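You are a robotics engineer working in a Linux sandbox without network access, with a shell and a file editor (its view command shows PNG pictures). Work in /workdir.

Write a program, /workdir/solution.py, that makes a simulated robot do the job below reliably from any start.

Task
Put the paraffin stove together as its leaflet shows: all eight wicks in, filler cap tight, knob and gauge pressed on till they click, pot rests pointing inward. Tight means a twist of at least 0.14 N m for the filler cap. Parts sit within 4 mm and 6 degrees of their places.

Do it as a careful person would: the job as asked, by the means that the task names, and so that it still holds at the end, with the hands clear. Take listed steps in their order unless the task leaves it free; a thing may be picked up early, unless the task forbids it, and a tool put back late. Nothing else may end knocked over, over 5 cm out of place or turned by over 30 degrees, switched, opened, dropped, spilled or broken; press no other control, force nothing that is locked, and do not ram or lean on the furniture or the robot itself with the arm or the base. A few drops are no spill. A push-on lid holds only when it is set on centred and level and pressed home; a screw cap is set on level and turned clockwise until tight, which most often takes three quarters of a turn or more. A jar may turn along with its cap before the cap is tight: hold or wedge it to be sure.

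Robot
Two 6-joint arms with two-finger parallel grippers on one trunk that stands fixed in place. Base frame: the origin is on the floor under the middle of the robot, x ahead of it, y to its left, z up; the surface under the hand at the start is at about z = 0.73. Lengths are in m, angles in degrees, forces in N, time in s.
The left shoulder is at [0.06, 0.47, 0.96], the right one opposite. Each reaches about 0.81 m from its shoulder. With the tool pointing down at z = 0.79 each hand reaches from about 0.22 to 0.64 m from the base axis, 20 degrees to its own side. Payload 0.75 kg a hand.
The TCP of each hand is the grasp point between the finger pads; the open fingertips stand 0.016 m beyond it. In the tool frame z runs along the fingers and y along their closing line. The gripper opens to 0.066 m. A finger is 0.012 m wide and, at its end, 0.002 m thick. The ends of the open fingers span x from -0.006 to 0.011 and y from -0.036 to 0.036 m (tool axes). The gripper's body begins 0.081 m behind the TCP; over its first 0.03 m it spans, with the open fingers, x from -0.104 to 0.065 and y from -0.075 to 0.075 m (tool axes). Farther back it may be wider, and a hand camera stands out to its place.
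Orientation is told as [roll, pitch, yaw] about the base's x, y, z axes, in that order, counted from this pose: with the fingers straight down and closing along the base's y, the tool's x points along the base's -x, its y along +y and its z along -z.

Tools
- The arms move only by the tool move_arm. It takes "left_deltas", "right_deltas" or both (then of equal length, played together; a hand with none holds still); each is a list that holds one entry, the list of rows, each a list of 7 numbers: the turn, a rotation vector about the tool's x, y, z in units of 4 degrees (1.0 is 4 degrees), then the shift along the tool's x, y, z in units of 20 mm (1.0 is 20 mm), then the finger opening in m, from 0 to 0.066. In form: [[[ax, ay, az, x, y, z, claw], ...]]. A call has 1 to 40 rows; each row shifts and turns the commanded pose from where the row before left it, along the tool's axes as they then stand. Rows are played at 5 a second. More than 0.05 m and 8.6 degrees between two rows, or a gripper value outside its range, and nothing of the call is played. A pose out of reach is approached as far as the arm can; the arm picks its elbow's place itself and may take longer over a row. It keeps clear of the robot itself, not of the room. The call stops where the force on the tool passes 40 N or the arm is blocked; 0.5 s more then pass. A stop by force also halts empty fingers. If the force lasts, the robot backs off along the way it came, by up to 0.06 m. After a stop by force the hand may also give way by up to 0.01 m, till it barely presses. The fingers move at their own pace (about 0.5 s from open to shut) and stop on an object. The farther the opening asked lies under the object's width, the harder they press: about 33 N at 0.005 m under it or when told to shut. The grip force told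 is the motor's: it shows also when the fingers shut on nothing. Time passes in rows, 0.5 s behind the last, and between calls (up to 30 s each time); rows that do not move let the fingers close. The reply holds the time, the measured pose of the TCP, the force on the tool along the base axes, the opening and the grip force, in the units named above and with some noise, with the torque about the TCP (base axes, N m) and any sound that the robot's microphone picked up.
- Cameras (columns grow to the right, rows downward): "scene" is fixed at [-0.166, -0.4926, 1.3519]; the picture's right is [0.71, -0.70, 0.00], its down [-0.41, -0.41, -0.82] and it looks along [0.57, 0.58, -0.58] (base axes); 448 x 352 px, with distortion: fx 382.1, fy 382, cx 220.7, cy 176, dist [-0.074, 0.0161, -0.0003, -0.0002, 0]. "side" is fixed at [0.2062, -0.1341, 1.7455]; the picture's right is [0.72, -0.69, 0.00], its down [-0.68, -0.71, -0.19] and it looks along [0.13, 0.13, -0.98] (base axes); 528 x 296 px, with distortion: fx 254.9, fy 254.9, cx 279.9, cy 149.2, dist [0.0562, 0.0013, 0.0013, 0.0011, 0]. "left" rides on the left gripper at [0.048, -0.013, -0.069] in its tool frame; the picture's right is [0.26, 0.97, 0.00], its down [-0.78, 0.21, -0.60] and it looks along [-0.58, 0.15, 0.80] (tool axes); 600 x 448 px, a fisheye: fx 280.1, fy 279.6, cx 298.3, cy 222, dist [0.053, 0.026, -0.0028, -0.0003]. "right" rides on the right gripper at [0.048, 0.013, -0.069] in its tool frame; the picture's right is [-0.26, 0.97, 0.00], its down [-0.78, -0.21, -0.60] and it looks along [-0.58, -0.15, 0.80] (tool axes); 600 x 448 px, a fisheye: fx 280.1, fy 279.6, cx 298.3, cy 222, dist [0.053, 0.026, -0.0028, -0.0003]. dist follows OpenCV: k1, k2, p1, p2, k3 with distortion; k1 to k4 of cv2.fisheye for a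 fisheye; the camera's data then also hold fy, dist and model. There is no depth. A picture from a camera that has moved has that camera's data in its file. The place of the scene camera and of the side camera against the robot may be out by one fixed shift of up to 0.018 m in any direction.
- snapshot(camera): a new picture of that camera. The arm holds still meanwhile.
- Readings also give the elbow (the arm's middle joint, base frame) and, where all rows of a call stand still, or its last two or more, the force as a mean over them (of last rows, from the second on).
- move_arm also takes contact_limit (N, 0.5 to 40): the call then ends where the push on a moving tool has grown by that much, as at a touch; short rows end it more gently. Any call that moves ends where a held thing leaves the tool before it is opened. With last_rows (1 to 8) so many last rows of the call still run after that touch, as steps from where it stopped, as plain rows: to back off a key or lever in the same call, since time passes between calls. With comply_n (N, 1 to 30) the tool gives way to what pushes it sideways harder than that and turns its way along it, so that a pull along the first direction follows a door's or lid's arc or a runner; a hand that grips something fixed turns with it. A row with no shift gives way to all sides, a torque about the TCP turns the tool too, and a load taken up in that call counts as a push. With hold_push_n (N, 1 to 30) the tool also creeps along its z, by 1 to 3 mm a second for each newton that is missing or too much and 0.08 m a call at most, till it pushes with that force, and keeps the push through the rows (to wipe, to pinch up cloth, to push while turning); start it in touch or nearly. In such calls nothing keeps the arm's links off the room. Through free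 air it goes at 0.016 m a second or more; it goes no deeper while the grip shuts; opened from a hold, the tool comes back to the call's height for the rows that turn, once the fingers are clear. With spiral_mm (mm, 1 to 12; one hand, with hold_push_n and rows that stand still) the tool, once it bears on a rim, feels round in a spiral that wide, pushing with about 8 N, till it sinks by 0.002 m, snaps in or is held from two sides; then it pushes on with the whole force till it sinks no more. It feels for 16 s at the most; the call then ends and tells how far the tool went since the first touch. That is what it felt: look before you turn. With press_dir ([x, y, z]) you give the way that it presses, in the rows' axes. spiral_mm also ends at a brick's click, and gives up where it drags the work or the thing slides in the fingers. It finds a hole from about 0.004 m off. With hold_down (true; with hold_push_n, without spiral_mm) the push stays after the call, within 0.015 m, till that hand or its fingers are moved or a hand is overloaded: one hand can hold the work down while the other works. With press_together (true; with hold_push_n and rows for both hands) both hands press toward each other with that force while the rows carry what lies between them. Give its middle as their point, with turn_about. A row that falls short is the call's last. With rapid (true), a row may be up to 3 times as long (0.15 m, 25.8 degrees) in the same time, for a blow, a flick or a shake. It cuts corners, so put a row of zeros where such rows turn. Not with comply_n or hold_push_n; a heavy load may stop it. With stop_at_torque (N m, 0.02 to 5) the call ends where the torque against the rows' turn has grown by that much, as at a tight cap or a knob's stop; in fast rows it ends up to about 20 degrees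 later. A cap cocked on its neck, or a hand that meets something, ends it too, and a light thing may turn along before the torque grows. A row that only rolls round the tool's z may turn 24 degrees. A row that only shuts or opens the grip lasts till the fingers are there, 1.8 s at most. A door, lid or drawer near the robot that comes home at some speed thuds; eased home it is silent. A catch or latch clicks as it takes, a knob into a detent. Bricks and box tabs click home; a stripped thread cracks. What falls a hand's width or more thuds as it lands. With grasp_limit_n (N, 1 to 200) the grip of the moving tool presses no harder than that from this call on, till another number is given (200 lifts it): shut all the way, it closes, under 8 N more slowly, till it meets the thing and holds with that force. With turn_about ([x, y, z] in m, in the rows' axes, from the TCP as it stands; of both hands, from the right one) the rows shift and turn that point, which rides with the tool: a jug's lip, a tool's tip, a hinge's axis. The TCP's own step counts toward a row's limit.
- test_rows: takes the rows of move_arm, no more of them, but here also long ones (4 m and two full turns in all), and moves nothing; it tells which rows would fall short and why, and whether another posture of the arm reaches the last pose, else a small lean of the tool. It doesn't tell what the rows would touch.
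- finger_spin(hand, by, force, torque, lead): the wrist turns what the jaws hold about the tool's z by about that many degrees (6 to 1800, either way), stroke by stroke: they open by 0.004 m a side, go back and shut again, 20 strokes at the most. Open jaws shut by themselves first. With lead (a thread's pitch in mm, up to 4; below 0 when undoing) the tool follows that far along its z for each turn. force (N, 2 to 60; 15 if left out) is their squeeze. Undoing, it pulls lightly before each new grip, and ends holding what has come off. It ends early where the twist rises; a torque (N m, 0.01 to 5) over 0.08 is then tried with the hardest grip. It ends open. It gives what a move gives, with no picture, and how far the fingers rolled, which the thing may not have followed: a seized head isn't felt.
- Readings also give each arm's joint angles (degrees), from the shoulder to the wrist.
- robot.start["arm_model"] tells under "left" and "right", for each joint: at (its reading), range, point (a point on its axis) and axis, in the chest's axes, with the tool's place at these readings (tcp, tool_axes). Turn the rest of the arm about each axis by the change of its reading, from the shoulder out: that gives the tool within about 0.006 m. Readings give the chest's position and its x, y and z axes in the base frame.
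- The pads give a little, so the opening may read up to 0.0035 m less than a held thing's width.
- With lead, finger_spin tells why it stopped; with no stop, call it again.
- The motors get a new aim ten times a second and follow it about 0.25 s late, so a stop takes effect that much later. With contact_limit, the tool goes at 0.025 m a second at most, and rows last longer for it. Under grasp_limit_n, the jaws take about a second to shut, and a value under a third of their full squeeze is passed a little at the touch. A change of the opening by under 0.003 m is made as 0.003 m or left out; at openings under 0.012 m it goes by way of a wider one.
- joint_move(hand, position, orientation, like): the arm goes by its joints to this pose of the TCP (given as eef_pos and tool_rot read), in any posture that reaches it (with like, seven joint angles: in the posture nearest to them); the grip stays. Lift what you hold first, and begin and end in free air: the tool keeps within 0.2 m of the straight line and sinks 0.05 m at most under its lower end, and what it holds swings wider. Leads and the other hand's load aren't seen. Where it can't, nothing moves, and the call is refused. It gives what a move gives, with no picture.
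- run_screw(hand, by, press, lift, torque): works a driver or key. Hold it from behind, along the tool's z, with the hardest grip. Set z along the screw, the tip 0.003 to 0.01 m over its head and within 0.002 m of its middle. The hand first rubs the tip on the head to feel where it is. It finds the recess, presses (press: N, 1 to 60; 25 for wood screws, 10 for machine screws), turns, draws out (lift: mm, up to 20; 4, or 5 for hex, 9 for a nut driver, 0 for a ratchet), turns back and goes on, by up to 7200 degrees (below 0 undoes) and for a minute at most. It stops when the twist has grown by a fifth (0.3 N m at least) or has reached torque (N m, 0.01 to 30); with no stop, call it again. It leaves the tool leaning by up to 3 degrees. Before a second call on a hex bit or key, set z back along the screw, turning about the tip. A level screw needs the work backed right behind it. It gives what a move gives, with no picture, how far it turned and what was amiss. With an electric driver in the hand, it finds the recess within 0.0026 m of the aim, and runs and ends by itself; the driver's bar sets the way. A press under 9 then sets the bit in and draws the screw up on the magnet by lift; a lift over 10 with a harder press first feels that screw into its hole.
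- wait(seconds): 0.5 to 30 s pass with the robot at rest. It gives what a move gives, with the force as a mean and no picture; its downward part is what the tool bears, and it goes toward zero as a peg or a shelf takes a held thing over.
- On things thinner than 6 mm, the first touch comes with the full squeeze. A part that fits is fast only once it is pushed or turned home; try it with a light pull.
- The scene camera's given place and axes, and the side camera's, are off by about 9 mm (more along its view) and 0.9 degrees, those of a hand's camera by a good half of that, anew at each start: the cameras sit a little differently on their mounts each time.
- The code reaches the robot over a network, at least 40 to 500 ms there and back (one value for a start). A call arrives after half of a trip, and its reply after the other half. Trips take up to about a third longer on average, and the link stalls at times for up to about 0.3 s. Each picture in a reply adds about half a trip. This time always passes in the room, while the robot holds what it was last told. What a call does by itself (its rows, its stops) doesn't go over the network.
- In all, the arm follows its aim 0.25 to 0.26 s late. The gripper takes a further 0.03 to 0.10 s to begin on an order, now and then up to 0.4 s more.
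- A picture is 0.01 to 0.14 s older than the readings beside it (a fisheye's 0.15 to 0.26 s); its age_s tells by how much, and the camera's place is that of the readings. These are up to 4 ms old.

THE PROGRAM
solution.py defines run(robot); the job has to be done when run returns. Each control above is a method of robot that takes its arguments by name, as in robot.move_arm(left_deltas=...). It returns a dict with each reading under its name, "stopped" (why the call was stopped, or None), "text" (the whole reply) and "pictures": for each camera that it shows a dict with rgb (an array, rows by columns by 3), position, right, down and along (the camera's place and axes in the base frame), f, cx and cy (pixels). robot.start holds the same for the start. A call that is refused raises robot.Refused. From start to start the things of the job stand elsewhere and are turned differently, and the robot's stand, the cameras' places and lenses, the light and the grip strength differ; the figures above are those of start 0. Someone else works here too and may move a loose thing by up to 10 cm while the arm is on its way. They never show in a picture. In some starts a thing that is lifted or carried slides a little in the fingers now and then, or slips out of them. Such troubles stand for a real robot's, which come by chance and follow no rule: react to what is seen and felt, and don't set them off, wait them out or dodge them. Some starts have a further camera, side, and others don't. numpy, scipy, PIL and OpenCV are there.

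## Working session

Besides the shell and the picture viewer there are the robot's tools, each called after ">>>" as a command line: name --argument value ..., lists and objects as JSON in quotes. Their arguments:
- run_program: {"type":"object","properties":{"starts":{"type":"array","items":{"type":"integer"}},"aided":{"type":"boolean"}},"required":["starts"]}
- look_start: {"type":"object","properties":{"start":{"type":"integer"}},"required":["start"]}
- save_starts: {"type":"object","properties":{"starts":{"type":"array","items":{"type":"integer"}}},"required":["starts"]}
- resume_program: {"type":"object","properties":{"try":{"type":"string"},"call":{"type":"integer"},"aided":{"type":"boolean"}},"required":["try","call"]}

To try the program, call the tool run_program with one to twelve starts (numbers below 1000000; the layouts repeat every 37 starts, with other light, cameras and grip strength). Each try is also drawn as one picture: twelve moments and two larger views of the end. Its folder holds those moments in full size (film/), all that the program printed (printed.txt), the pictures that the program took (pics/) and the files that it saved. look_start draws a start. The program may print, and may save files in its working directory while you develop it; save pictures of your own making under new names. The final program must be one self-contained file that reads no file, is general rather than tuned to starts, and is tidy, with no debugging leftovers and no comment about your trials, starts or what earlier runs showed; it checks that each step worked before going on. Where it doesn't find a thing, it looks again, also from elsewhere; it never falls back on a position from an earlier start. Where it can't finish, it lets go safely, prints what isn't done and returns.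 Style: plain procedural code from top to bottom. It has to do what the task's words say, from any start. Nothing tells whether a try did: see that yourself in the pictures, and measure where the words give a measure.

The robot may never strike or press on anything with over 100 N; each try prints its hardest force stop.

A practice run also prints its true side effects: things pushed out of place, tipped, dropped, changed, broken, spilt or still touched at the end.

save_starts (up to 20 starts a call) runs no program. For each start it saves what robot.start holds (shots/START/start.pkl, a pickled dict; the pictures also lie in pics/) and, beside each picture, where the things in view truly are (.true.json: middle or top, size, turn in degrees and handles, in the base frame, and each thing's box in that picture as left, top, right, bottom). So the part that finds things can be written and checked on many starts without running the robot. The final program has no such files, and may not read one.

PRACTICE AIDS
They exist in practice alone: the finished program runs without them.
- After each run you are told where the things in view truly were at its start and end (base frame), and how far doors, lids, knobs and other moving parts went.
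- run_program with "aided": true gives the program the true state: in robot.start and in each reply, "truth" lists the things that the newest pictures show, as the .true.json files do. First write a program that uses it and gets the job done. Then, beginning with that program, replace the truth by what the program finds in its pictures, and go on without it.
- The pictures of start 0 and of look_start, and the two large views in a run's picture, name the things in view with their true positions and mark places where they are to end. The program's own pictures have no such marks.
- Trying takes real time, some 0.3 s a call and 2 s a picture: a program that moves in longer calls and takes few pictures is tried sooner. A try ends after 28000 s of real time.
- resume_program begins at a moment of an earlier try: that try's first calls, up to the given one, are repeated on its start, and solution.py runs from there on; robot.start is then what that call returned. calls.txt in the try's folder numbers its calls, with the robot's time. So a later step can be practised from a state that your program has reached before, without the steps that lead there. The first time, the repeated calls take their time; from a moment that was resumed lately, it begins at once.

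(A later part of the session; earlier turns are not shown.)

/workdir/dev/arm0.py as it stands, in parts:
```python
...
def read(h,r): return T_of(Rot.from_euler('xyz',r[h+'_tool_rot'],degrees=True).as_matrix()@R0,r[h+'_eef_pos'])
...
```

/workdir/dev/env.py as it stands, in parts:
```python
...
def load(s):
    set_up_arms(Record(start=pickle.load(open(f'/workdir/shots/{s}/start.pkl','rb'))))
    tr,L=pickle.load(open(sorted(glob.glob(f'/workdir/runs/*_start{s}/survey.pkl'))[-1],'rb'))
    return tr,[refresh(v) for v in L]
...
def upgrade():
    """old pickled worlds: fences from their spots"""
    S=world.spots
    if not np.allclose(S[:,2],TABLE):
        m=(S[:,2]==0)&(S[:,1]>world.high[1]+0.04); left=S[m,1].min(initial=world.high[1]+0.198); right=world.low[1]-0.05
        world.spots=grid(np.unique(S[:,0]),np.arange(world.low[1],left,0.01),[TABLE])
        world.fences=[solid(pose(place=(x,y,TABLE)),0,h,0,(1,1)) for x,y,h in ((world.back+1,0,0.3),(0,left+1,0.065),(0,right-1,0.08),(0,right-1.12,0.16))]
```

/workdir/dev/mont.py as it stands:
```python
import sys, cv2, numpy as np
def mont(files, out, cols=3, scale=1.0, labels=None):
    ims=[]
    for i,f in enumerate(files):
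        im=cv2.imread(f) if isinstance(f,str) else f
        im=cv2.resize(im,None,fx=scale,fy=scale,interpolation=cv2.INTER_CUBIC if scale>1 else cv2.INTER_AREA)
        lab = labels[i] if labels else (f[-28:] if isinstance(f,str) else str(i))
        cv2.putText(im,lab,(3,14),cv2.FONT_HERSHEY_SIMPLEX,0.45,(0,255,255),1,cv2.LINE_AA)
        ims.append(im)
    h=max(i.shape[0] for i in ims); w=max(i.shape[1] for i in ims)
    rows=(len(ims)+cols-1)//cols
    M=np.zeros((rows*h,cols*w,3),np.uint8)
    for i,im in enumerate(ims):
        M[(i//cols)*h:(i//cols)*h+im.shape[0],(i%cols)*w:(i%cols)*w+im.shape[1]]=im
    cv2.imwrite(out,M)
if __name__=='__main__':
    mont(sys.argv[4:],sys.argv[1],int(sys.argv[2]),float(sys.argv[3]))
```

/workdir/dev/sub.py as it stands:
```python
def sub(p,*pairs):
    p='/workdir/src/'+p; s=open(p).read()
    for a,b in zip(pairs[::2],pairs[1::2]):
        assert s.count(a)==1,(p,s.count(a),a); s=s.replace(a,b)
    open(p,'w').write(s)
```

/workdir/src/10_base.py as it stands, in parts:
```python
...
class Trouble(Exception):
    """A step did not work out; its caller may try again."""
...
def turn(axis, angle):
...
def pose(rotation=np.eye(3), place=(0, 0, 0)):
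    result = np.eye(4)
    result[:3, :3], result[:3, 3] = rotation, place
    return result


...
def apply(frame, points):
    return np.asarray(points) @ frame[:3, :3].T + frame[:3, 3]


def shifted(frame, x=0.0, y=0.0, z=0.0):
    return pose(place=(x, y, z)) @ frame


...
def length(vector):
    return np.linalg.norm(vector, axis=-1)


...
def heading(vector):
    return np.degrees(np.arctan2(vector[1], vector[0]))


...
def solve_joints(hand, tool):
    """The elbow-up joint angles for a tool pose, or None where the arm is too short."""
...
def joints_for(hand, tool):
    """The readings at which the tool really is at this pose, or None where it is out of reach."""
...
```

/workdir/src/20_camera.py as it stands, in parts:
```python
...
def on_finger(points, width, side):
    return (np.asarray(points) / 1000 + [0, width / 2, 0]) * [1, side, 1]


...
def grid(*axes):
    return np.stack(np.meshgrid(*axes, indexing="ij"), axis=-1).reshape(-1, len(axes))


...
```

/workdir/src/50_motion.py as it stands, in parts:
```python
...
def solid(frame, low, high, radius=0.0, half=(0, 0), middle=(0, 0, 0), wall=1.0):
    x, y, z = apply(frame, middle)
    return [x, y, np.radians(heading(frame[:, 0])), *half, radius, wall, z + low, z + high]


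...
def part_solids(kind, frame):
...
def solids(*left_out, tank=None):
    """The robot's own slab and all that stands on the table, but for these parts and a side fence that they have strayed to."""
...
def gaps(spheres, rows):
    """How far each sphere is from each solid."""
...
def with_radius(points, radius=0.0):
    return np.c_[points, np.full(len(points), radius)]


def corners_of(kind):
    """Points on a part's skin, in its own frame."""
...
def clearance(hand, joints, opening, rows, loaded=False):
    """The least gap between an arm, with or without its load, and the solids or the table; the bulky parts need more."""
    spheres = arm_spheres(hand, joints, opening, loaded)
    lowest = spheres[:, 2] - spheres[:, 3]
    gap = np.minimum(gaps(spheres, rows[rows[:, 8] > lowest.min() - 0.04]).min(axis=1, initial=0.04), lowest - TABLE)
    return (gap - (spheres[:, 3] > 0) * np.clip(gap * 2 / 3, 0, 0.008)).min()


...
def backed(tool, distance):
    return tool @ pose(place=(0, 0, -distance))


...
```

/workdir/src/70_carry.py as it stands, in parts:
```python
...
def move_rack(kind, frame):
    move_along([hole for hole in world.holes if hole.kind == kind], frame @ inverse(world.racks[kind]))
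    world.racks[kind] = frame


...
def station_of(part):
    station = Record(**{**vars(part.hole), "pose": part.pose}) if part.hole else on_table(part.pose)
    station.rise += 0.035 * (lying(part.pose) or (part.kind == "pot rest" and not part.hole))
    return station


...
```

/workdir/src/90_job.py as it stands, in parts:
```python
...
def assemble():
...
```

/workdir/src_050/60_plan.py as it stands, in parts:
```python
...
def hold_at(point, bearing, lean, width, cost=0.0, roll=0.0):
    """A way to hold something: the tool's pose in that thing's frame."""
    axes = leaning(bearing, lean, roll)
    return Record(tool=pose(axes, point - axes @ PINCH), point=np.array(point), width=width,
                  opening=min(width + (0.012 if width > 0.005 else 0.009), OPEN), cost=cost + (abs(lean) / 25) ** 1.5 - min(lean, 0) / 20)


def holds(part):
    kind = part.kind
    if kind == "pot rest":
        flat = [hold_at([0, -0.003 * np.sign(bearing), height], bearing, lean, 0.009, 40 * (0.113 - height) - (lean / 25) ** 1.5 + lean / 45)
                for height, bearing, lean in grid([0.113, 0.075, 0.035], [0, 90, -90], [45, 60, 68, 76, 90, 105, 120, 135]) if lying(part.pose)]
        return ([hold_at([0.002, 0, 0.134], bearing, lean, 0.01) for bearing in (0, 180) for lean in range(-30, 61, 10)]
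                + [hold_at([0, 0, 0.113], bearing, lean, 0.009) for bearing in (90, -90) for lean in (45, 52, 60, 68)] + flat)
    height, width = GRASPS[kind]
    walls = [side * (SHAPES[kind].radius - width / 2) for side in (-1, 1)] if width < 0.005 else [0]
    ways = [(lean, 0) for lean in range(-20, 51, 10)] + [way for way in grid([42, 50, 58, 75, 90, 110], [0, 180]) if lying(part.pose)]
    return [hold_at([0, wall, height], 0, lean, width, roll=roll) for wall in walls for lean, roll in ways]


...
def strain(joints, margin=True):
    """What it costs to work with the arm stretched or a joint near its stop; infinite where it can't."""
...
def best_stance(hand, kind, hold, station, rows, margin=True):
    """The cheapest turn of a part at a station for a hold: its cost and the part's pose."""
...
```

```bash
cd /workdir; cat > dev/t23.py <<'EOF'
exec(open('/workdir/dev/env.py').read())
import os
R=[]
for f in sorted(glob.glob('/workdir/dev/worlds/*.pkl'),key=lambda f:int(os.path.basename(f)[:-4])):
    a,w=pickle.load(open(f,'rb')); s=int(os.path.basename(f)[:-4])
    r=w['racks']['pot rest']; k=w['racks']['wick']; t=w['tank']
    print(s,s%37,'rests',r[:2,3],round(heading(r[:,0])),'wicks',k[:2,3],round(heading(k[:,0])),'tank',t[:2,3],round(heading(t[:,0])))
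EOF
python3 dev/t23.py | sort -k2,2n -k1,1n
```

```text
0 0 rests [ 0.57 -0.28] 105 wicks [ 0.31 -0.2 ] 156 tank [ 0.55 -0.05] -81
74 0 rests [ 0.57 -0.28] 108 wicks [ 0.31 -0.2 ] 156 tank [ 0.55 -0.05] -81
1 1 rests [ 0.58 -0.2 ] 96 wicks [ 0.41 -0.2 ] 18 tank [0.6  0.03] -75
75 1 rests [ 0.58 -0.2 ] 96 wicks [ 0.41 -0.2 ] 18 tank [0.6  0.03] -75
2 2 rests [ 0.58 -0.26] 93 wicks [ 0.37 -0.16] 0 tank [0.56 0.06] 91
76 2 rests [ 0.58 -0.26] 93 wicks [ 0.37 -0.16] 0 tank [0.56 0.06] 91
3 3 rests [ 0.53 -0.22] 111 wicks [ 0.33 -0.12] 21 tank [0.53 0.02] 92
77 3 rests [ 0.54 -0.22] 111 wicks [ 0.33 -0.12] 21 tank [0.53 0.02] 92
4 4 rests [ 0.52 -0.24] 78 wicks [ 0.34 -0.26] 36 tank [ 0.49 -0.02] -83
78 4 rests [ 0.52 -0.24] 81 wicks [ 0.34 -0.26] 36 tank [ 0.49 -0.02] -83
5 5 rests [ 0.52 -0.18] 66 wicks [ 0.36 -0.12] 165 tank [0.56 0.06] 94
79 5 rests [ 0.52 -0.18] 69 wicks [ 0.36 -0.12] 165 tank [0.56 0.06] 94
6 6 rests [ 0.51 -0.08] 93 wicks [ 0.37 -0.09] 177 tank [0.51 0.13] -90
80 6 rests [ 0.51 -0.08] 96 wicks [ 0.37 -0.09] 177 tank [0.5  0.13] -90
7 7 rests [ 0.57 -0.23] 93 wicks [ 0.35 -0.18] 18 tank [ 0.53 -0.  ] -93
8 8 rests [ 0.55 -0.24] 108 wicks [ 0.33 -0.15] 6 tank [0.53 0.03] -100
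45 8 rests [ 0.55 -0.24] 108 wicks [ 0.33 -0.15] 6 tank [0.53 0.02] -100
9 9 rests [ 0.58 -0.32] 84 wicks [ 0.43 -0.2 ] 0 tank [ 0.59 -0.1 ] -91
46 9 rests [ 0.58 -0.32] 84 wicks [ 0.42 -0.2 ] 0 tank [ 0.59 -0.1 ] -91
10 10 rests [ 0.59 -0.23] 96 wicks [ 0.41 -0.2 ] 162 tank [0.58 0.05] -98
47 10 rests [ 0.59 -0.23] 96 wicks [ 0.41 -0.2 ] 162 tank [0.58 0.05] -98
11 11 rests [ 0.54 -0.16] 87 wicks [ 0.4  -0.11] 3 tank [0.57 0.05] -91
48 11 rests [ 0.54 -0.16] 87 wicks [ 0.4  -0.11] 3 tank [0.57 0.05] -91
12 12 rests [ 0.55 -0.11] 81 wicks [ 0.37 -0.1 ] 162 tank [0.51 0.12] 178
49 12 rests [ 0.55 -0.11] 81 wicks [ 0.37 -0.1 ] 162 tank [0.51 0.12] 178
13 13 rests [ 0.54 -0.19] 81 wicks [ 0.34 -0.19] 18 tank [0.51 0.04] 180
50 13 rests [ 0.54 -0.19] 81 wicks [ 0.34 -0.19] 18 tank [0.51 0.04] 180
14 14 rests [ 0.52 -0.13] 84 wicks [ 0.35 -0.08] 3 tank [0.53 0.11] -101
51 14 rests [ 0.52 -0.13] 84 wicks [ 0.35 -0.08] 3 tank [0.53 0.11] -101
15 15 rests [ 0.61 -0.11] 96 wicks [ 0.45 -0.15] 171 tank [0.61 0.09] -90
52 15 rests [ 0.61 -0.12] 96 wicks [ 0.45 -0.15] 171 tank [0.61 0.09] -90
16 16 rests [ 0.53 -0.24] 99 wicks [ 0.3  -0.15] 177 tank [ 0.54 -0.01] -84
53 16 rests [ 0.53 -0.24] 99 wicks [ 0.3  -0.15] 177 tank [ 0.54 -0.01] -84
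17 17 rests [ 0.57 -0.14] 105 wicks [ 0.4  -0.16] 165 tank [0.47 0.07] 86
54 17 rests [ 0.57 -0.14] 105 wicks [ 0.4  -0.16] 165 tank [0.47 0.07] 86
18 18 rests [ 0.64 -0.18] 102 wicks [ 0.41 -0.11] 168 tank [0.59 0.06] 93
55 18 rests [ 0.64 -0.18] 102 wicks [ 0.41 -0.11] 168 tank [0.59 0.06] 93
19 19 rests [ 0.52 -0.04] 105 wicks [ 0.33 -0.01] 21 tank [0.56 0.21] 79
56 19 rests [ 0.52 -0.05] 105 wicks [ 0.33 -0.01] 21 tank [0.56 0.21] 79
20 20 rests [ 0.57 -0.2 ] 84 wicks [ 0.39 -0.15] 6 tank [0.54 0.05] 89
57 20 rests [ 0.57 -0.2 ] 84 wicks [ 0.39 -0.14] 6 tank [0.54 0.06] 89
21 21 rests [ 0.5  -0.17] 96 wicks [ 0.36 -0.12] 0 tank [0.51 0.08] -92
58 21 rests [ 0.5  -0.17] 93 wicks [ 0.36 -0.12] 0 tank [0.51 0.08] -92
22 22 rests [ 0.56 -0.11] 78 wicks [ 0.4  -0.11] 171 tank [0.56 0.16] 0
59 22 rests [ 0.56 -0.11] 78 wicks [ 0.4  -0.11] 171 tank [0.56 0.16] 0
23 23 rests [ 0.52 -0.23] 108 wicks [ 0.36 -0.14] 0 tank [0.56 0.  ] 175
60 23 rests [ 0.52 -0.23] 108 wicks [ 0.36 -0.14] 0 tank [0.56 0.  ] 175
61 24 rests [ 0.56 -0.2 ] 93 wicks [ 0.4  -0.19] 174 tank [0.52 0.02] -88
62 25 rests [ 0.59 -0.25] 90 wicks [ 0.3  -0.19] 18 tank [0.54 0.  ] -93
63 26 rests [ 0.64 -0.18] 78 wicks [ 0.38 -0.09] 156 tank [0.56 0.04] -92
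64 27 rests [ 0.56 -0.22] 69 wicks [ 0.39 -0.16] 3 tank [0.59 0.04] 73
65 28 rests [ 0.55 -0.32] 96 wicks [ 0.33 -0.3 ] 9 tank [ 0.46 -0.07] -90
66 29 rests [ 0.56 -0.13] 99 wicks [ 0.36 -0.11] 174 tank [0.54 0.15] -97
67 30 rests [ 0.6  -0.17] 87 wicks [ 0.39 -0.13] 3 tank [0.58 0.06] -78
68 31 rests [ 0.58 -0.14] 93 wicks [ 0.43 -0.15] 174 tank [0.54 0.1 ] -91
69 32 rests [ 0.49 -0.22] 78 wicks [ 0.35 -0.18] 3 tank [0.56 0.01] -6
70 33 rests [ 0.58 -0.09] 90 wicks [ 0.43 -0.05] 171 tank [0.63 0.19] 97
71 34 rests [ 0.54 -0.14] 84 wicks [ 0.35 -0.07] 0 tank [0.55 0.12] -72
72 35 rests [ 0.52 -0.26] 105 wicks [ 0.3  -0.22] 15 tank [ 0.53 -0.02] -104
73 36 rests [ 0.56 -0.14] 108 wicks [ 0.38 -0.15] 3 tank [0.52 0.1 ] -76
```

```bash
cd /workdir; cat > dev/t24.py <<'EOF'
exec(open('/workdir/dev/env.py').read())
rng=np.random.default_rng(1)
out=[]
for k in range(int(sys.argv[1])):
    s=rng.integers(45,81)
    a,w=pickle.load(open(f'/workdir/dev/worlds/{s}.pkl','rb')); arms.update(a); vars(world).update(w); upgrade()
    x,y,yaw=rng.uniform([0.53,-0.34,64],[0.66,-0.08,114])
    if np.hypot(x-0.06,y+0.47)>0.66: continue
    move_rack('pot rest',pose(turn('z',yaw),(x,y,TABLE)))
    world.tank=pose(place=(0.36,0.05,TABLE)); world.back=x+0.09; right=min(y-0.08,-0.25)-0.05
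    world.fences=[solid(pose(place=(x_,y_,TABLE)),0,h,0,(1,1)) for x_,y_,h in ((world.back+1,0,0.3),(0,0.4+1,0.065),(0,right-1,0.08),(0,right-1.12,0.16))]
    P=[p for p in world.parts if p.kind=='pot rest']
    part=max(P,key=lambda p:length(p.pose[:3,3]-SHOULDER['right']))
    for p in world.parts: p.held=p is not part
    rows=solids(part); st=station_of(part)
    H=holds(part)
    c=[best_stance('right',part.kind,h,st,rows)[0]+h.cost/2 for h in H]
    n=int(np.argmin(c)); out.append(c[n])
    if c[n]>4: print(s,np.round([x,y,yaw],2),round(c[n],1),H[n].point,round(np.degrees(np.arccos(-H[n].tool[2,2]))),'tight',round(min(best_stance('right',part.kind,h,st,rows,False)[0] for h in H),1))
print(len(out),np.isinf(out).sum())
EOF
python3 dev/t24.py 300
```

```text
62 [  0.65  -0.3  111.43] inf [0.   0.   0.13] 30 tight 1.7
63 [  0.57  -0.23 105.39] 4.7 [0.   0.   0.11] 68 tight 2.1
54 [  0.6   -0.33 101.68] inf [0.   0.   0.13] 30 tight 5.1
59 [  0.6   -0.25 103.42] 6.0 [0.   0.   0.11] 68 tight 3.3
55 [  0.56  -0.27 101.52] 5.1 [0.   0.   0.11] 68 tight 2.9
75 [ 0.57 -0.34 96.29] 4.8 [0.   0.   0.11] 68 tight 2.6
50 [ 0.61 -0.33 97.67] 6.0 [0.   0.   0.11] 68 tight 3.8
51 [ 0.58 -0.31 95.66] 4.5 [0.   0.   0.11] 68 tight 2.3
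54 [  0.6   -0.29 113.81] inf [0.   0.   0.13] 30 tight 5.1
48 [  0.57  -0.19 112.58] 5.7 [0.   0.   0.11] 68 tight 2.5
77 [  0.6   -0.3  112.25] inf [0.   0.   0.13] 30 tight 4.1
72 [  0.58  -0.26 106.35] 6.5 [0.   0.   0.11] 68 tight 4.3
80 [  0.57  -0.24 111.05] inf [0.   0.   0.13] 30 tight 5.5
70 [  0.53  -0.21 112.58] 6.1 [0.   0.   0.11] 68 tight 3.8
52 [  0.66  -0.27 106.45] 6.0 [0.   0.   0.11] 52 tight 0.5
66 [ 0.63 -0.33 86.34] 4.1 [0.   0.   0.11] 68 tight 1.2
58 [  0.6   -0.24 103.58] 5.2 [0.   0.   0.11] 68 tight 1.4
51 [ 0.65 -0.3  89.52] 4.0 [0.   0.   0.11] 52 tight 0.4
68 [  0.57  -0.31 101.05] 6.4 [0.   0.   0.11] 60 tight 4.5
61 [  0.58  -0.32 110.34] inf [0.   0.   0.13] 30 tight inf
77 [  0.53  -0.32 112.22] inf [0.   0.   0.13] 30 tight inf
59 [  0.65  -0.25 101.76] 6.1 [0.   0.   0.11] 52 tight 0.7
50 [  0.57  -0.19 104.27] 4.1 [0.   0.   0.11] 68 tight 1.3
47 [  0.56  -0.27 105.22] 4.9 [0.   0.   0.11] 68 tight 2.7
53 [  0.6   -0.28 102.93] 5.9 [0.   0.   0.11] 68 tight 3.6
62 [  0.59  -0.33 105.65] inf [0.   0.   0.13] 30 tight 13.8
69 [  0.59  -0.31 112.29] inf [0.   0.   0.13] 30 tight inf
46 [  0.64  -0.25 111.24] inf [0.   0.   0.13] 30 tight 1.0
56 [ 0.66 -0.3  94.69] 4.6 [0.   0.   0.11] 52 tight 0.4
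58 [  0.54  -0.29 113.58] inf [0.   0.   0.13] 30 tight inf
58 [ 0.59 -0.23 99.41] 4.2 [0.   0.   0.11] 68 tight 1.0
59 [  0.58  -0.22 104.  ] 5.2 [0.   0.   0.11] 68 tight 2.2
45 [ 0.6  -0.11 73.87] 4.2 [0.   0.   0.11] 68 tight 1.9
75 [ 0.6  -0.31 99.8 ] 5.0 [0.   0.   0.11] 68 tight 2.8
65 [  0.6   -0.23 109.87] 8.8 [0.   0.   0.11] 68 tight 3.7
67 [  0.56  -0.3  109.78] inf [0.   0.   0.13] 30 tight inf
65 [ 0.6 -0.1 64.1] inf [0.   0.   0.13] 30 tight inf
66 [ 0.63 -0.27 95.33] 5.0 [0.   0.   0.11] 68 tight 1.0
49 [  0.53  -0.3  101.47] 5.0 [0.   0.   0.11] 60 tight 3.2
56 [  0.57  -0.27 101.31] 4.8 [0.   0.   0.11] 68 tight 2.5
76 [ 0.62 -0.26 98.68] 4.9 [0.   0.   0.11] 68 tight 0.7
67 [  0.59  -0.22 107.59] 5.6 [0.   0.   0.11] 68 tight 2.5
60 [ 0.62 -0.25 94.35] 4.2 [0.   0.   0.11] 68 tight 0.7
45 [  0.55  -0.26 111.24] inf [0.   0.   0.13] 30 tight inf
54 [  0.54  -0.32 105.7 ] 11.6 [0.   0.   0.11] 60 tight 9.8
77 [  0.59  -0.29 105.07] inf [0.   0.   0.13] 30 tight 3.2
72 [ 0.58 -0.32 96.49] 4.7 [0.   0.   0.11] 68 tight 2.5
62 [  0.54  -0.21 103.55] 4.1 [0.   0.   0.11] 68 tight 1.8
58 [  0.63  -0.28 106.48] inf [0.   0.   0.13] 30 tight 1.7
76 [  0.56  -0.18 104.98] 4.1 [0.   0.   0.11] 68 tight 0.9
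70 [  0.65  -0.3  105.1 ] inf [0.   0.   0.13] 30 tight 1.1
76 [  0.56  -0.26 111.85] inf [0.   0.   0.13] 30 tight 11.4
72 [  0.58  -0.26 100.  ] 4.6 [0.   0.   0.11] 68 tight 2.4
76 [  0.57  -0.25 113.68] inf [0.   0.   0.13] 30 tight 6.8
76 [ 0.54 -0.26 99.98] 4.5 [0.   0.   0.11] 60 tight 2.3
53 [  0.57  -0.26 103.67] 4.9 [0.   0.   0.11] 68 tight 2.7
80 [  0.62  -0.29 105.34] inf [0.   0.   0.13] 30 tight 3.7
53 [ 0.59 -0.31 91.17] 4.0 [0.   0.   0.11] 68 tight 1.8
71 [ 0.63 -0.3  93.75] 4.8 [0.   0.   0.11] 68 tight 1.4
67 [  0.64  -0.29 109.67] inf [0.   0.   0.13] 30 tight 3.1
59 [  0.54  -0.3  112.64] inf [0.   0.   0.13] 30 tight inf
78 [  0.65  -0.3  112.67] inf [0.   0.   0.13] 30 tight 1.3
54 [  0.53  -0.25 110.56] 7.3 [0.   0.   0.11] 68 tight 5.0
73 [  0.58  -0.29 111.98] inf [0.   0.   0.13] 30 tight inf
69 [  0.59  -0.27 112.3 ] inf [0.   0.   0.13] 30 tight 5.6
58 [  0.63  -0.31 111.3 ] inf [0.   0.   0.13] 30 tight 3.2
70 [  0.62  -0.32 105.87] inf [0.   0.   0.13] 30 tight 3.8
76 [ 0.55 -0.29 96.4 ] 4.4 [0.   0.   0.11] 60 tight 2.4
52 [  0.62  -0.25 110.36] inf [0.   0.   0.13] 30 tight 1.6
45 [  0.57  -0.33 102.41] inf [0.   0.   0.13] 30 tight inf
80 [ 0.62 -0.28 93.77] 4.4 [0.   0.   0.11] 68 tight 1.2
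75 [  0.65  -0.24 101.7 ] 4.3 [0.   0.   0.11] 52 tight 0.2
67 [  0.56  -0.26 113.21] inf [0.   0.   0.13] 30 tight inf
73 [  0.56  -0.24 108.05] 5.0 [0.   0.   0.11] 68 tight 2.8
80 [  0.55  -0.22 113.35] inf [0.   0.   0.13] 30 tight 12.4
58 [  0.61  -0.19 113.51] 8.9 [0.   0.   0.11] 68 tight 1.2
57 [  0.55  -0.22 106.04] 4.5 [0.   0.   0.11] 68 tight 2.3
51 [  0.63  -0.25 101.87] 6.2 [0.   0.   0.11] 68 tight 1.5
60 [ 0.6  -0.1  64.94] inf [0.   0.   0.13] 30 tight inf
54 [  0.59  -0.16 111.04] 6.0 [0.   0.   0.11] 68 tight 0.8
62 [  0.61  -0.18 113.97] inf [0.   0.   0.13] 30 tight 0.9
46 [  0.61  -0.24 109.06] 6.5 [0.   0.   0.11] 68 tight 1.8
48 [  0.65  -0.32 106.83] inf [0.   0.   0.13] 30 tight 2.3
62 [  0.6   -0.26 113.14] inf [0.   0.   0.13] 30 tight 4.2
266 35
```

```bash
cd /workdir; cat > dev/t25.py <<'EOF'
exec(open('/workdir/dev/env.py').read())
own=np.array(part_solids('pot rest',np.eye(4)))
for height in (0.113,0.11,0.105,0.1,0.095,0.09,0.085,0.08):
    row=[]
    for lean in (15,20,25,30,35,40,45,52):
        g=[]
        for b in (90,-90):
          h=hold_at([0,0,height],b,lean,0.009)
          for back in (0,0.018,0.045):
            f=np.concatenate([on_finger(FINGER_POINTS,h.opening,s) for s in (-1,1)])
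            S=np.concatenate([with_radius(f),BODY,[[0.05,0.013,-0.078,0.024]]]); S[:,:3]=apply(backed(h.tool,back),S[:,:3])
            gap=gaps(S,own).min(axis=1); g.append((gap-(S[:,3]>0)*np.clip(gap*2/3,0,0.008)).min())
        row.append(min(g)*1000)
    print(height,np.round(row,1))
EOF
python3 dev/t25.py; grep -h "hop pot rest" runs/04[5-9]*/log.txt runs/050*/log.txt | grep "0.113" | cut -c1-150 | head -30; grep -l "hop pot rest.*0.113" runs/*/log.txt
```

```text
0.113 [-3.9 -4.2 -2.4 -4.6 -2.6 -1.7  0.5  3.6]
0.11 [-4.2 -4.7 -2.4 -4.4 -2.6  0.1  1.5  4.2]
0.105 [-3.5 -4.7 -2.4 -4.4 -1.2  1.   3.2  5. ]
0.1 [-2.2 -4.7 -3.  -3.3  0.5  2.2  5.   5. ]
0.095 [-2.2 -4.6 -3.7 -1.9  0.5  4.1  5.   5. ]
0.09 [-0.9 -4.6 -3.2 -1.9  2.5  5.   5.   5. ]
0.085 [-0.9 -4.6 -4.5 -0.5  3.4  5.   5.   5. ]
0.08 [-0.9 -2.4 -3.  -0.4  4.5  5.   5.   5. ]
1042 hop pot rest right cost 12.0 [0.    0.    0.113] lean 68 from [ 0.611 -0.219] to [ 0.394 -0.035] goal [ 0.394 -0.035]
1019 hop pot rest right cost 8.5 [0.    0.    0.113] lean 52 from [ 0.556 -0.311] to [ 0.483 -0.022] goal [ 0.483 -0.022]
 786 hop pot rest right cost 9.0 [0.    0.    0.113] lean 60 from [ 0.533 -0.102] to [0.436 0.112] goal [0.436 0.112]
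 902 hop pot rest right cost 8.3 [0.    0.    0.113] lean 52 from [ 0.614 -0.117] to [0.362 0.023] goal [0.362 0.023]
 766 hop pot rest right cost 8.0 [0.    0.    0.113] lean 52 from [ 0.523 -0.188] to [0.477 0.047] goal [0.477 0.047]
 931 hop pot rest right cost 8.3 [0.    0.    0.113] lean 52 from [ 0.605 -0.202] to [ 0.401 -0.043] goal [ 0.401 -0.043]
 920 hop pot rest right cost 8.4 [0.    0.    0.113] lean 52 from [ 0.536 -0.128] to [0.435 0.123] goal [0.435 0.123]
 952 hop pot rest right cost 14.8 [0.    0.    0.113] lean 52 from [ 0.624 -0.113] to [0.457 0.011] goal [0.361 0.08 ]
1068 hop pot rest right cost 7.8 [0.    0.    0.113] lean 52 from [ 0.667 -0.109] to [0.457 0.011] goal [0.457 0.011]
 847 hop pot rest right cost 14.9 [0.    0.    0.113] lean 52 from [ 0.595 -0.138] to [ 0.348 -0.032] goal [0.257 0.044]
 965 hop pot rest right cost 9.7 [0.    0.    0.113] lean 52 from [ 0.635 -0.127] to [ 0.348 -0.031] goal [ 0.348 -0.031]
 808 hop pot rest right cost 16.7 [0.    0.    0.113] lean 52 from [ 0.62  -0.181] to [0.407 0.018] goal [0.383 0.184]
 916 hop pot rest right cost 15.5 [0.    0.    0.113] lean 52 from [ 0.662 -0.175] to [0.407 0.018] goal [0.312 0.089]
1020 hop pot rest right cost 8.9 [0.    0.    0.113] lean 52 from [ 0.702 -0.169] to [0.407 0.018] goal [0.407 0.018]
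 715 hop pot rest right cost 10.1 [0.    0.    0.113] lean 52 from [ 0.52  -0.254] to [0.472 0.062] goal [0.472 0.062]
 926 hop pot rest right cost 10.1 [0.    0.    0.113] lean 52 from [ 0.646 -0.249] to [ 0.404 -0.034] goal [ 0.404 -0.034]
1147 hop pot rest right cost 8.4 [0.    0.003 0.113] lean 90 from [ 0.367 -0.108] to [0.457 0.011] goal [0.457 0.011]
 928 hop pot rest right cost 8.4 [0.    0.    0.113] lean 52 from [ 0.483 -0.174] to [0.449 0.084] goal [0.449 0.084]
 777 hop pot rest left cost 10.4 [0.    0.    0.113] lean 52 from [ 0.499 -0.094] to [0.341 0.195] goal [0.341 0.195]
 844 hop pot rest right cost 8.4 [0.    0.    0.113] lean 52 from [ 0.536 -0.203] to [0.459 0.037] goal [0.459 0.037]
 950 hop pot rest right cost 8.9 [0.    0.    0.113] lean 52 from [ 0.617 -0.2  ] to [ 0.385 -0.056] goal [ 0.385 -0.056]
 872 hop pot rest right cost 8.6 [0.    0.    0.113] lean 52 from [ 0.573 -0.245] to [0.44  0.035] goal [0.44  0.035]
 977 hop pot rest right cost 8.8 [0.    0.    0.113] lean 52 from [ 0.656 -0.246] to [ 0.359 -0.05 ] goal [ 0.359 -0.05 ]
 999 hop pot rest right cost 11.5 [0.    0.    0.113] lean 68 from [ 0.658 -0.181] to [0.499 0.118] goal [0.499 0.118]
1059 hop pot rest right cost 8.4 [0.    0.    0.113] lean 52 from [ 0.698 -0.192] to [0.418 0.032] goal [0.418 0.032]
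 854 hop pot rest right cost 8.1 [0.    0.    0.113] lean 52 from [ 0.54  -0.209] to [0.474 0.062] goal [0.474 0.062]
1115 hop pot rest right cost 13.0 [0.    0.    0.113] lean 60 from [ 0.61  -0.314] to [ 0.333 -0.121] goal [ 0.333 -0.121]
 942 hop pot rest right cost 9.3 [0.    0.    0.113] lean 60 from [ 0.535 -0.127] to [0.419 0.119] goal [0.419 0.119]
1050 hop pot rest right cost 8.2 [0.    0.    0.113] lean 52 from [ 0.619 -0.118] to [0.355 0.019] goal [0.355 0.019]
1080 hop pot rest right cost 12.8 [0.    0.    0.113] lean 52 from [ 0.658 -0.171] to [ 0.533 -0.161] goal [0.304 0.045]
runs/030_start7/log.txt
runs/035_start14/log.txt
runs/035_start20/log.txt
runs/041_start13/log.txt
runs/041_start25/log.txt
runs/041_start27/log.txt
runs/041_start29/log.txt
runs/041_start30/log.txt
runs/041_start31/log.txt
runs/041_start32/log.txt
runs/041_start9/log.txt
runs/042_start13/log.txt
runs/042_start2/log.txt
runs/042_start25/log.txt
runs/042_start26/log.txt
runs/042_start27/log.txt
runs/042_start29/log.txt
runs/042_start30/log.txt
runs/042_start36/log.txt
runs/042_start5/log.txt
runs/042_start9/log.txt
runs/043_start100/log.txt
runs/043_start102/log.txt
runs/043_start103/log.txt
runs/043_start104/log.txt
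runs/043_start105/log.txt
runs/043_start13/log.txt
runs/043_start26/log.txt
runs/043_start29/log.txt
runs/043_start33/log.txt
runs/043_start9/log.txt
runs/044_start1001/log.txt
runs/044_start37/log.txt
runs/044_start38/log.txt
runs/044_start40/log.txt
runs/044_start41/log.txt
runs/044_start42/log.txt
runs/044_start43/log.txt
runs/044_start44/log.txt
runs/045_start45/log.txt
runs/045_start46/log.txt
runs/045_start49/log.txt
runs/045_start50/log.txt
runs/045_start51/log.txt
runs/045_start52/log.txt
runs/045_start54/log.txt
runs/045_start55/log.txt
runs/045_start76/log.txt
runs/046_start52/log.txt
runs/048_start58/log.txt
runs/048_start59/log.txt
runs/048_start61/log.txt
runs/048_start62/log.txt
runs/048_start63/log.txt
runs/048_start64/log.txt
runs/048_start65/log.txt
runs/048_start66/log.txt
runs/048_start67/log.txt
runs/050_start68/log.txt
runs/050_start69/log.txt
runs/050_start70/log.txt
runs/050_start73/log.txt
runs/050_start74/log.txt
runs/050_start75/log.txt
runs/050_start77/log.txt
runs/050_start78/log.txt
runs/050_start79/log.txt
runs/050_start80/log.txt
runs/051_start1005/log.txt
runs/051_start1006/log.txt
runs/051_start1007/log.txt
runs/051_start1008/log.txt
runs/051_start1009/log.txt
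runs/051_start1011/log.txt
```

```bash
cd /workdir; cat dev/sub.py; python3 - <<'EOF'
import sys; sys.path.insert(0,'/workdir/dev')
from sub import sub
sub('60_plan.py','''        return ([hold_at([0.002, 0, 0.134], bearing, lean, 0.01) for bearing in (0, 180) for lean in range(-30, 61, 10)]
                + [hold_at([0, 0, 0.113], bearing, lean, 0.009) for bearing in (90, -90) for lean in (45, 52, 60, 68)] + flat)
''','''        sides = [(0.113, lean) for lean in (45, 52, 60, 68)] + [(0.098, 40), (0.086, 35)]
        return ([hold_at([0.002, 0, 0.134], bearing, lean, 0.01) for bearing in (0, 180) for lean in range(-30, 61, 10)]
                + [hold_at([0, 0, height], bearing, lean, 0.009, 5 * (height < 0.1)) for bearing in (90, -90) for height, lean in sides] + flat)
''')
EOF
sed -i 's/c\[n\]>4/c[n]>5/' dev/t24.py; python3 dev/t24.py 300
```

```text
def sub(p,*pairs):
    p='/workdir/src/'+p; s=open(p).read()
    for a,b in zip(pairs[::2],pairs[1::2]):
        assert s.count(a)==1,(p,s.count(a),a); s=s.replace(a,b)
    open(p,'w').write(s)
54 [  0.6   -0.33 101.68] 5.2 [0.   0.   0.09] 35 tight 1.9
55 [  0.56  -0.27 101.52] 5.1 [0.   0.   0.11] 68 tight 1.9
50 [ 0.61 -0.33 97.67] 5.4 [0.  0.  0.1] 40 tight 1.7
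68 [  0.57  -0.31 101.05] 5.6 [0.   0.   0.09] 35 tight 2.3
61 [  0.58  -0.32 110.34] 5.5 [0.   0.   0.09] 35 tight 2.1
77 [  0.53  -0.32 112.22] 6.2 [0.   0.   0.09] 35 tight 2.8
62 [  0.59  -0.33 105.65] 5.3 [0.   0.   0.09] 35 tight 1.9
69 [  0.59  -0.31 112.29] 5.1 [0.   0.   0.09] 35 tight 1.6
58 [  0.54  -0.29 113.58] 5.9 [0.   0.   0.09] 35 tight 2.4
67 [  0.56  -0.3  109.78] 6.2 [0.   0.   0.09] 35 tight 2.8
65 [ 0.6 -0.1 64.1] inf [0.   0.   0.13] 30 tight inf
49 [  0.53  -0.3  101.47] 5.0 [0.   0.   0.11] 60 tight 2.6
45 [  0.55  -0.26 111.24] 5.3 [0.   0.   0.09] 35 tight 1.9
54 [  0.54  -0.32 105.7 ] 7.0 [0.   0.   0.09] 35 tight 3.6
59 [  0.54  -0.3  112.64] 7.8 [0.   0.   0.09] 35 tight 4.3
54 [  0.53  -0.25 110.56] 5.7 [0.   0.   0.09] 35 tight 2.3
45 [  0.57  -0.33 102.41] 5.9 [0.   0.   0.09] 35 tight 2.6
67 [  0.56  -0.26 113.21] 5.5 [0.   0.   0.09] 35 tight 2.0
60 [ 0.6  -0.1  64.94] inf [0.   0.   0.13] 30 tight inf
266 2
```

```bash
cd /workdir; cat > dev/t22.py <<'EOF'
exec(open('/workdir/dev/env.py').read())
s=65
a,w=pickle.load(open(f'/workdir/dev/worlds/{s}.pkl','rb')); arms.update(a); vars(world).update(w); upgrade()
x,y,yaw=0.6,-0.1,64.1
move_rack('pot rest',pose(turn('z',yaw),(x,y,TABLE)))
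world.tank=pose(place=(0.36,0.05,TABLE)); world.back=x+0.09; world.fences=world.fences[:1]; world.fences[0][0]=world.back+1
P=[p for p in world.parts if p.kind=='pot rest']
part=max(P,key=lambda p:length(p.pose[:3,3]-SHOULDER['right']))
for p in world.parts:
    if p is not part: p.held=True
rows=solids(part); st=station_of(part)
print(part.pose)
for n,hold in enumerate(holds(part)):
    tool=part.pose@hold.tool
    path=[joints_for('right',t) for t in (tool,backed(tool,0.018),backed(tool,0.045),shifted(tool,z=st.rise+0.015))]
    print(n,hold.point,round(np.degrees(np.arccos(-hold.tool[2,2]))),solve_joints('right',tool),[None if j is None else (round(j[2]),round(float(strain(j)),1),round(float(clearance('right',j,hold.opening,np.concatenate([rows,part_solids(part.kind,part.pose)])))*1000,1)) for j in path], best_stance('right',part.kind,hold,st,rows,False)[0])
EOF
python3 dev/t22.py | grep -v "None \[None"
```

```text
[[ 0.44 -0.9   0.03  0.66]
 [ 0.9   0.44  0.05 -0.13]
 [-0.06  0.    1.    0.75]
 [ 0.    0.    0.    1.  ]]
7 [0.   0.   0.13] 40 [ 23.68  65.56  20.17  24.93  66.79 -44.71] [(22, inf, -22.2), (30, inf, -17.5), (38, 1.3, -10.4), None] inf
8 [0.   0.   0.13] 50 [ 21.88  55.34  44.94  40.21  49.26 -60.78] [(46, 0.4, -15.5), (50, 0.1, -9.7), (56, 0.1, -1.2), (39, 1.1, -15.5)] inf
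9 [0.   0.   0.13] 60 [ 20.26  52.55  56.05  60.46  41.71 -80.6 ] [(57, 0.1, -9.5), (61, 0.1, -2.9), (67, 0.2, 2.3), (53, 0.1, -9.5)] inf
```

```bash
cd /workdir; cat > dev/t26.py <<'EOF'
src=open('/workdir/dev/t2.py').read().split('for s in map')[0]
exec(src)
def persist(step,*a):
    for _ in range(30):
        if step(*a): return
    raise Trouble('keeps failing')
ids=[int(os.path.basename(f)[:-4]) for f in glob.glob('/workdir/dev/worlds/*.pkl')]
ids=sorted(i for i in ids if i>=45 or i==7)
def make(seed):
    global rng
    rng=np.random.default_rng(seed); s=ids[seed%len(ids)]
    a,_=pickle.load(open(f'/workdir/dev/worlds/{rng.choice(ids)}.pkl','rb')); _,w=pickle.load(open(f'/workdir/dev/worlds/{s}.pkl','rb'))
    arms.update(a); vars(world).update(w); upgrade(); world.wanted=None; [setattr(p,"fallen",False) for p in world.parts]
    G=pose(place=(*rng.uniform(-1,1,2)*[0.02,0.03],0))
    gap=world.fences[1][1]-1-world.high[1]
    world.seats=[]
    for p in world.parts:
        if p.hole is None: p.pose=G@p.pose
    for k in world.racks: move_rack(k,G@world.racks[k]@pose(turn('z',rng.uniform(-5,5))))
    world.tank=G@world.tank@pose(turn('z',rng.uniform(-6,6)+90*rng.integers(4)))
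    skin = np.concatenate([apply(part.pose, corners_of(part.kind)) for part in world.parts])
    world.low, world.high = skin[:, :2].min(axis=0), skin[:, :2].max(axis=0)
    world.back = max(world.high[0] + 0.025, world.tank[0, 3] + 0.16)
    left,right=world.high[1]+gap,world.low[1]-0.05
    world.spots=grid(np.arange(world.low[0], world.back - 0.05, 0.01),np.arange(world.low[1],left,0.01),[TABLE])
    world.fences=[solid(pose(place=(x,y,TABLE)),0,h,0,(1,1)) for x,y,h in ((world.back+1,0,0.3),(0,left+1,0.065),(0,right-1,0.08),(0,right-1.12,0.16))]
    return s
if __name__=='__main__':
  for seed in range(int(sys.argv[1]),int(sys.argv[2])):
    s=make(seed)
    t0=time.time(); print(seed,s,world.tank[:2,3],round(heading(world.tank[:,0])),end='')
    try: assemble()
    except Trouble as e: print(' !!!',e,end='')
    print(' ->',world.tank[:2,3],'(%.0fs)'%(time.time()-t0),flush=True)
EOF
export OMP_NUM_THREADS=1 OPENBLAS_NUM_THREADS=1
timeout 100 python3 dev/t2.py 74 0
(nohup python3 dev/t26.py 0 111 > /tmp/p26a.txt 2>&1 &) ; (nohup python3 dev/t26.py 111 222 > /tmp/p26b.txt 2>&1 &); sleep 420; cat /tmp/p26a.txt /tmp/p26b.txt | grep -c . ; grep -h '!!!' /tmp/p26?.txt
```

```text
74 [ 0.55 -0.05] ou:l4/0 ca:l5/0 kn:l5/10 Pr8 Pr0 Pr0 ca:l4/0 ga:r4/0 kn:l5/10 wi:r4/10 wi:r4/10 wi:r4/10 wi:r4/0 wi:r4/0 wi:r4/0 wi:r4/0 wi:r4/0 in:l4/10 ou:l5/10 he:l4/0 fl:l5/10 po:r6/19 po:r6/29 po:r7/19 po:r17/35> po:r4/0 -> [ 0.36 -0.02] (9s)
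0 [ 0.55 -0.05] ou:l4/0 ca:l5/0 kn:l4/0 Pr8 Pr0 Pr0 ca:l5/0 ga:r4/0 kn:l4/0 wi:r4/10 wi:r4/10 wi:r4/10 wi:r4/0 wi:r4/0 wi:r4/0 wi:r4/0 wi:r4/0 in:l4/10 ou:l4/0 he:l4/0 fl:l5/10 po:r6/29 po:r6/29 po:r6/10 po:r13/68 -> [ 0.35 -0.01] (9s)
89
2 46 [ 0.58 -0.08] 2 he:l5/19 ou:l4/0 fl:l4/0 kn:r4/0 Pl32 Pl40 Pl16 Pl8 Pl0 ca:l6/19 !!! no hand reaches the filler cap upright -> [0.38 0.02] (4s)
8 52 [0.63 0.08] -1 ou:l4/0 fl:l4/0 in:l4/0 ca:l4/0 Pl32 Pl8 Pl0 Pl0 Pl0 ca:l4/0 ga:l6/19 kn:r9/0> kn:l5/19 !!! no hand can take the wick to its place -> [0.46 0.21] (11s)
27 71 [0.54 0.09] 112 fl:l4/0 Pl8 ca:l4/0 ga:l5/0 kn:r11/0> kn:l7/19 wi:l6/29 wi:l7/40 wi:l5/19 wi:l5/29 wi:l5/19 wi:l5/19 wi:l4/10 wi:l4/10 in:l4/10 ou:l4/0 he:l4/0 fl:l5/10 po:r13/40> po:r19/40> !!! no hand can take the pot rest to its place -> [0.46 0.07] (11s)
33 77 [0.53 0.05] 180 ga:l4/0 Pl8 ca:l4/0 ga:r4/10 kn:l5/0 wi:l6/29 wi:l5/19 wi:l6/29 wi:l5/19 wi:l5/29 wi:l5/19 wi:l5/19 wi:l5/10 in:l5/10 ou:l5/10 he:l4/0 fl:l5/10 po:r12/29> po:r19/40> !!! no hand can take the pot rest to its place -> [0.46 0.05] (7s)
39 46 [ 0.59 -0.12] 92 he:l6/29 ou:l4/0 fl:r4/0 in:r8/40 ca:l5/10 Pl48 kn:r9/40 Pr16 kn:l4/0 Pr16 kn:l4/0 Pl8 Pl0 ca:l6/10 Pl0 ca:l5/10 !!! no hand reaches the filler cap upright -> [0.42 0.07] (7s)
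111 7 [0.52 0.  ] -98 kn:l4/0 Pl8 Pl0 ca:l5/10 !!! no hand can take the gauge to its place -> [0.38 0.02] (17s)
143 76 [0.58 0.06] -175 ca:l5/0 ga:l4/10 Pl16 Pl8 Pl0 ca:l5/0 ga:l4/0 !!! no hand can take the knob to its place -> [0.41 0.04] (7s)
154 50 [0.51 0.02] -5 ca:l4/0 kn:l5/19 Pl8 Pl0 ca:l8/19 !!! no hand reaches the filler cap upright -> [0.4  0.01] (2s)
```

```bash
sleep 570; cat /tmp/p26a.txt /tmp/p26b.txt | grep -c . 
```

```text
217
```

```bash
sleep 120; cat /tmp/p26a.txt /tmp/p26b.txt | grep -c . ; grep -h '!!!\|Error' /tmp/p26?.txt | sed 's/\(wi:[a-z0-9/]* \)\+/wi.. /'
```

```text
222
2 46 [ 0.58 -0.08] 2 he:l5/19 ou:l4/0 fl:l4/0 kn:r4/0 Pl32 Pl40 Pl16 Pl8 Pl0 ca:l6/19 !!! no hand reaches the filler cap upright -> [0.38 0.02] (4s)
8 52 [0.63 0.08] -1 ou:l4/0 fl:l4/0 in:l4/0 ca:l4/0 Pl32 Pl8 Pl0 Pl0 Pl0 ca:l4/0 ga:l6/19 kn:r9/0> kn:l5/19 !!! no hand can take the wick to its place -> [0.46 0.21] (11s)
27 71 [0.54 0.09] 112 fl:l4/0 Pl8 ca:l4/0 ga:l5/0 kn:r11/0> kn:l7/19 wi.. in:l4/10 ou:l4/0 he:l4/0 fl:l5/10 po:r13/40> po:r19/40> !!! no hand can take the pot rest to its place -> [0.46 0.07] (11s)
33 77 [0.53 0.05] 180 ga:l4/0 Pl8 ca:l4/0 ga:r4/10 kn:l5/0 wi.. in:l5/10 ou:l5/10 he:l4/0 fl:l5/10 po:r12/29> po:r19/40> !!! no hand can take the pot rest to its place -> [0.46 0.05] (7s)
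39 46 [ 0.59 -0.12] 92 he:l6/29 ou:l4/0 fl:r4/0 in:r8/40 ca:l5/10 Pl48 kn:r9/40 Pr16 kn:l4/0 Pr16 kn:l4/0 Pl8 Pl0 ca:l6/10 Pl0 ca:l5/10 !!! no hand reaches the filler cap upright -> [0.42 0.07] (7s)
68 75 [0.61 0.04] 17 ou:l4/0 fl:l4/0 in:l4/0 kn:r5/10 Pl24 Pl8 Pl0 Pl0 Pl0 Pl0 ca:l5/19 ga:r10/10> ga:l4/0 kn:r6/10 wi.. in:l4/0 ou:l4/0 he:l6/29 fl:l4/0 po:r12/40> po:r19/29> po:r13/52> !!! no hand can take the pot rest to its place -> [0.39 0.15] (12s)
69 76 [0.56 0.08] -85 ca:l5/10 ga:l4/0 Pl8 Pl0 Pl0 ca:l5/0 ga:l5/10 !!! no hand can take the knob to its place -> [0.4  0.07] (8s)
83 53 [0.52 0.  ] 3 fl:l4/0 in:l4/0 ca:l4/0 Pl16 Pl8 Pl0 Pl0 Pl0 Pr8 Pl0 ca:l4/0 ga:l4/0 kn:r4/0 wi.. in:l4/0 ou:l4/0 he:l4/0 fl:l4/0 po:r11/40> po:r11/29> po:r17/68> !!! no hand can take the pot rest to its place -> [0.36 0.11] (10s)
91 61 [0.53 0.04] 6 fl:l4/0 ca:r4/10 kn:l4/0 Pl8 ou:l4/0 Pl0 Pl0 Pl0 ga:r4/0 Pl8 Pl0 Pl0 ca:l6/19 ga:r8/0> ga:l4/0 kn:l4/0 wi.. in:l4/0 ou:l4/0 he:l4/0 fl:l4/0 po:r11/40> po:r18/19> po:r13/52> !!! no hand can take the pot rest to its place -> [0.39 0.16] (13s)
101 71 [0.54 0.13] -157 fl:l4/0 Pl0 ca:l4/0 ga:l6/10 kn:l6/19 wi.. in:l4/10 ou:l4/0 he:l4/0 fl:l5/10 po:r15/52> po:r20/29> po:r28/29> po:r22/68> !!! no hand can take the pot rest to its place -> [0.48 0.1 ] (9s)
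111 7 [0.52 0.  ] -98 kn:l4/0 Pl8 Pl0 ca:l5/10 !!! no hand can take the gauge to its place -> [0.38 0.02] (17s)
143 76 [0.58 0.06] -175 ca:l5/0 ga:l4/10 Pl16 Pl8 Pl0 ca:l5/0 ga:l4/0 !!! no hand can take the knob to its place -> [0.41 0.04] (7s)
154 50 [0.51 0.02] -5 ca:l4/0 kn:l5/19 Pl8 Pl0 ca:l8/19 !!! no hand reaches the filler cap upright -> [0.4  0.01] (2s)
187 46 [ 0.58 -0.1 ] 0 he:l6/19 ou:l4/0 fl:l4/0 kn:r5/0 Pl40 Pl32 Pr32 Pr16 Pl0 !!! no hand can take the cap to its place -> [0.39 0.  ] (18s)
191 50 [0.52 0.02] 92 ca:l4/0 kn:l5/19 Pl8 Pl0 fl:l4/0 Pl0 ca:l4/0 !!! no hand can take the gauge to its place -> [0.41 0.05] (10s)
194 53 [ 0.55 -0.02] -168 fl:l4/0 in:l4/0 Pl16 ca:l4/10 Pr16 Pl0 ca:l4/0 ga:l5/10 !!! no hand can take the knob to its place -> [0.4  0.02] (14s)
217 76 [0.57 0.07] 6 he:l4/10 ou:l4/0 fl:l4/0 ca:l4/0 ga:l4/0 Pl8 Pl0 Pl0 in:l4/0 Pl0 Pl0 ca:l4/0 ga:l4/0 !!! no hand can take the knob to its place -> [0.4  0.16] (12s)
218 77 [0.53 0.04] -1 ou:l4/0 fl:l5/0 in:l4/0 ca:l4/0 ga:l4/0 Pl8 Pl0 Pl0 ca:l4/10 ga:l4/0 kn:l4/0 wi.. in:l4/0 ou:l4/0 he:l4/0 fl:l5/0 po:r9/10> !!! no hand can take the pot rest to its place -> [0.36 0.09] (9s)
```

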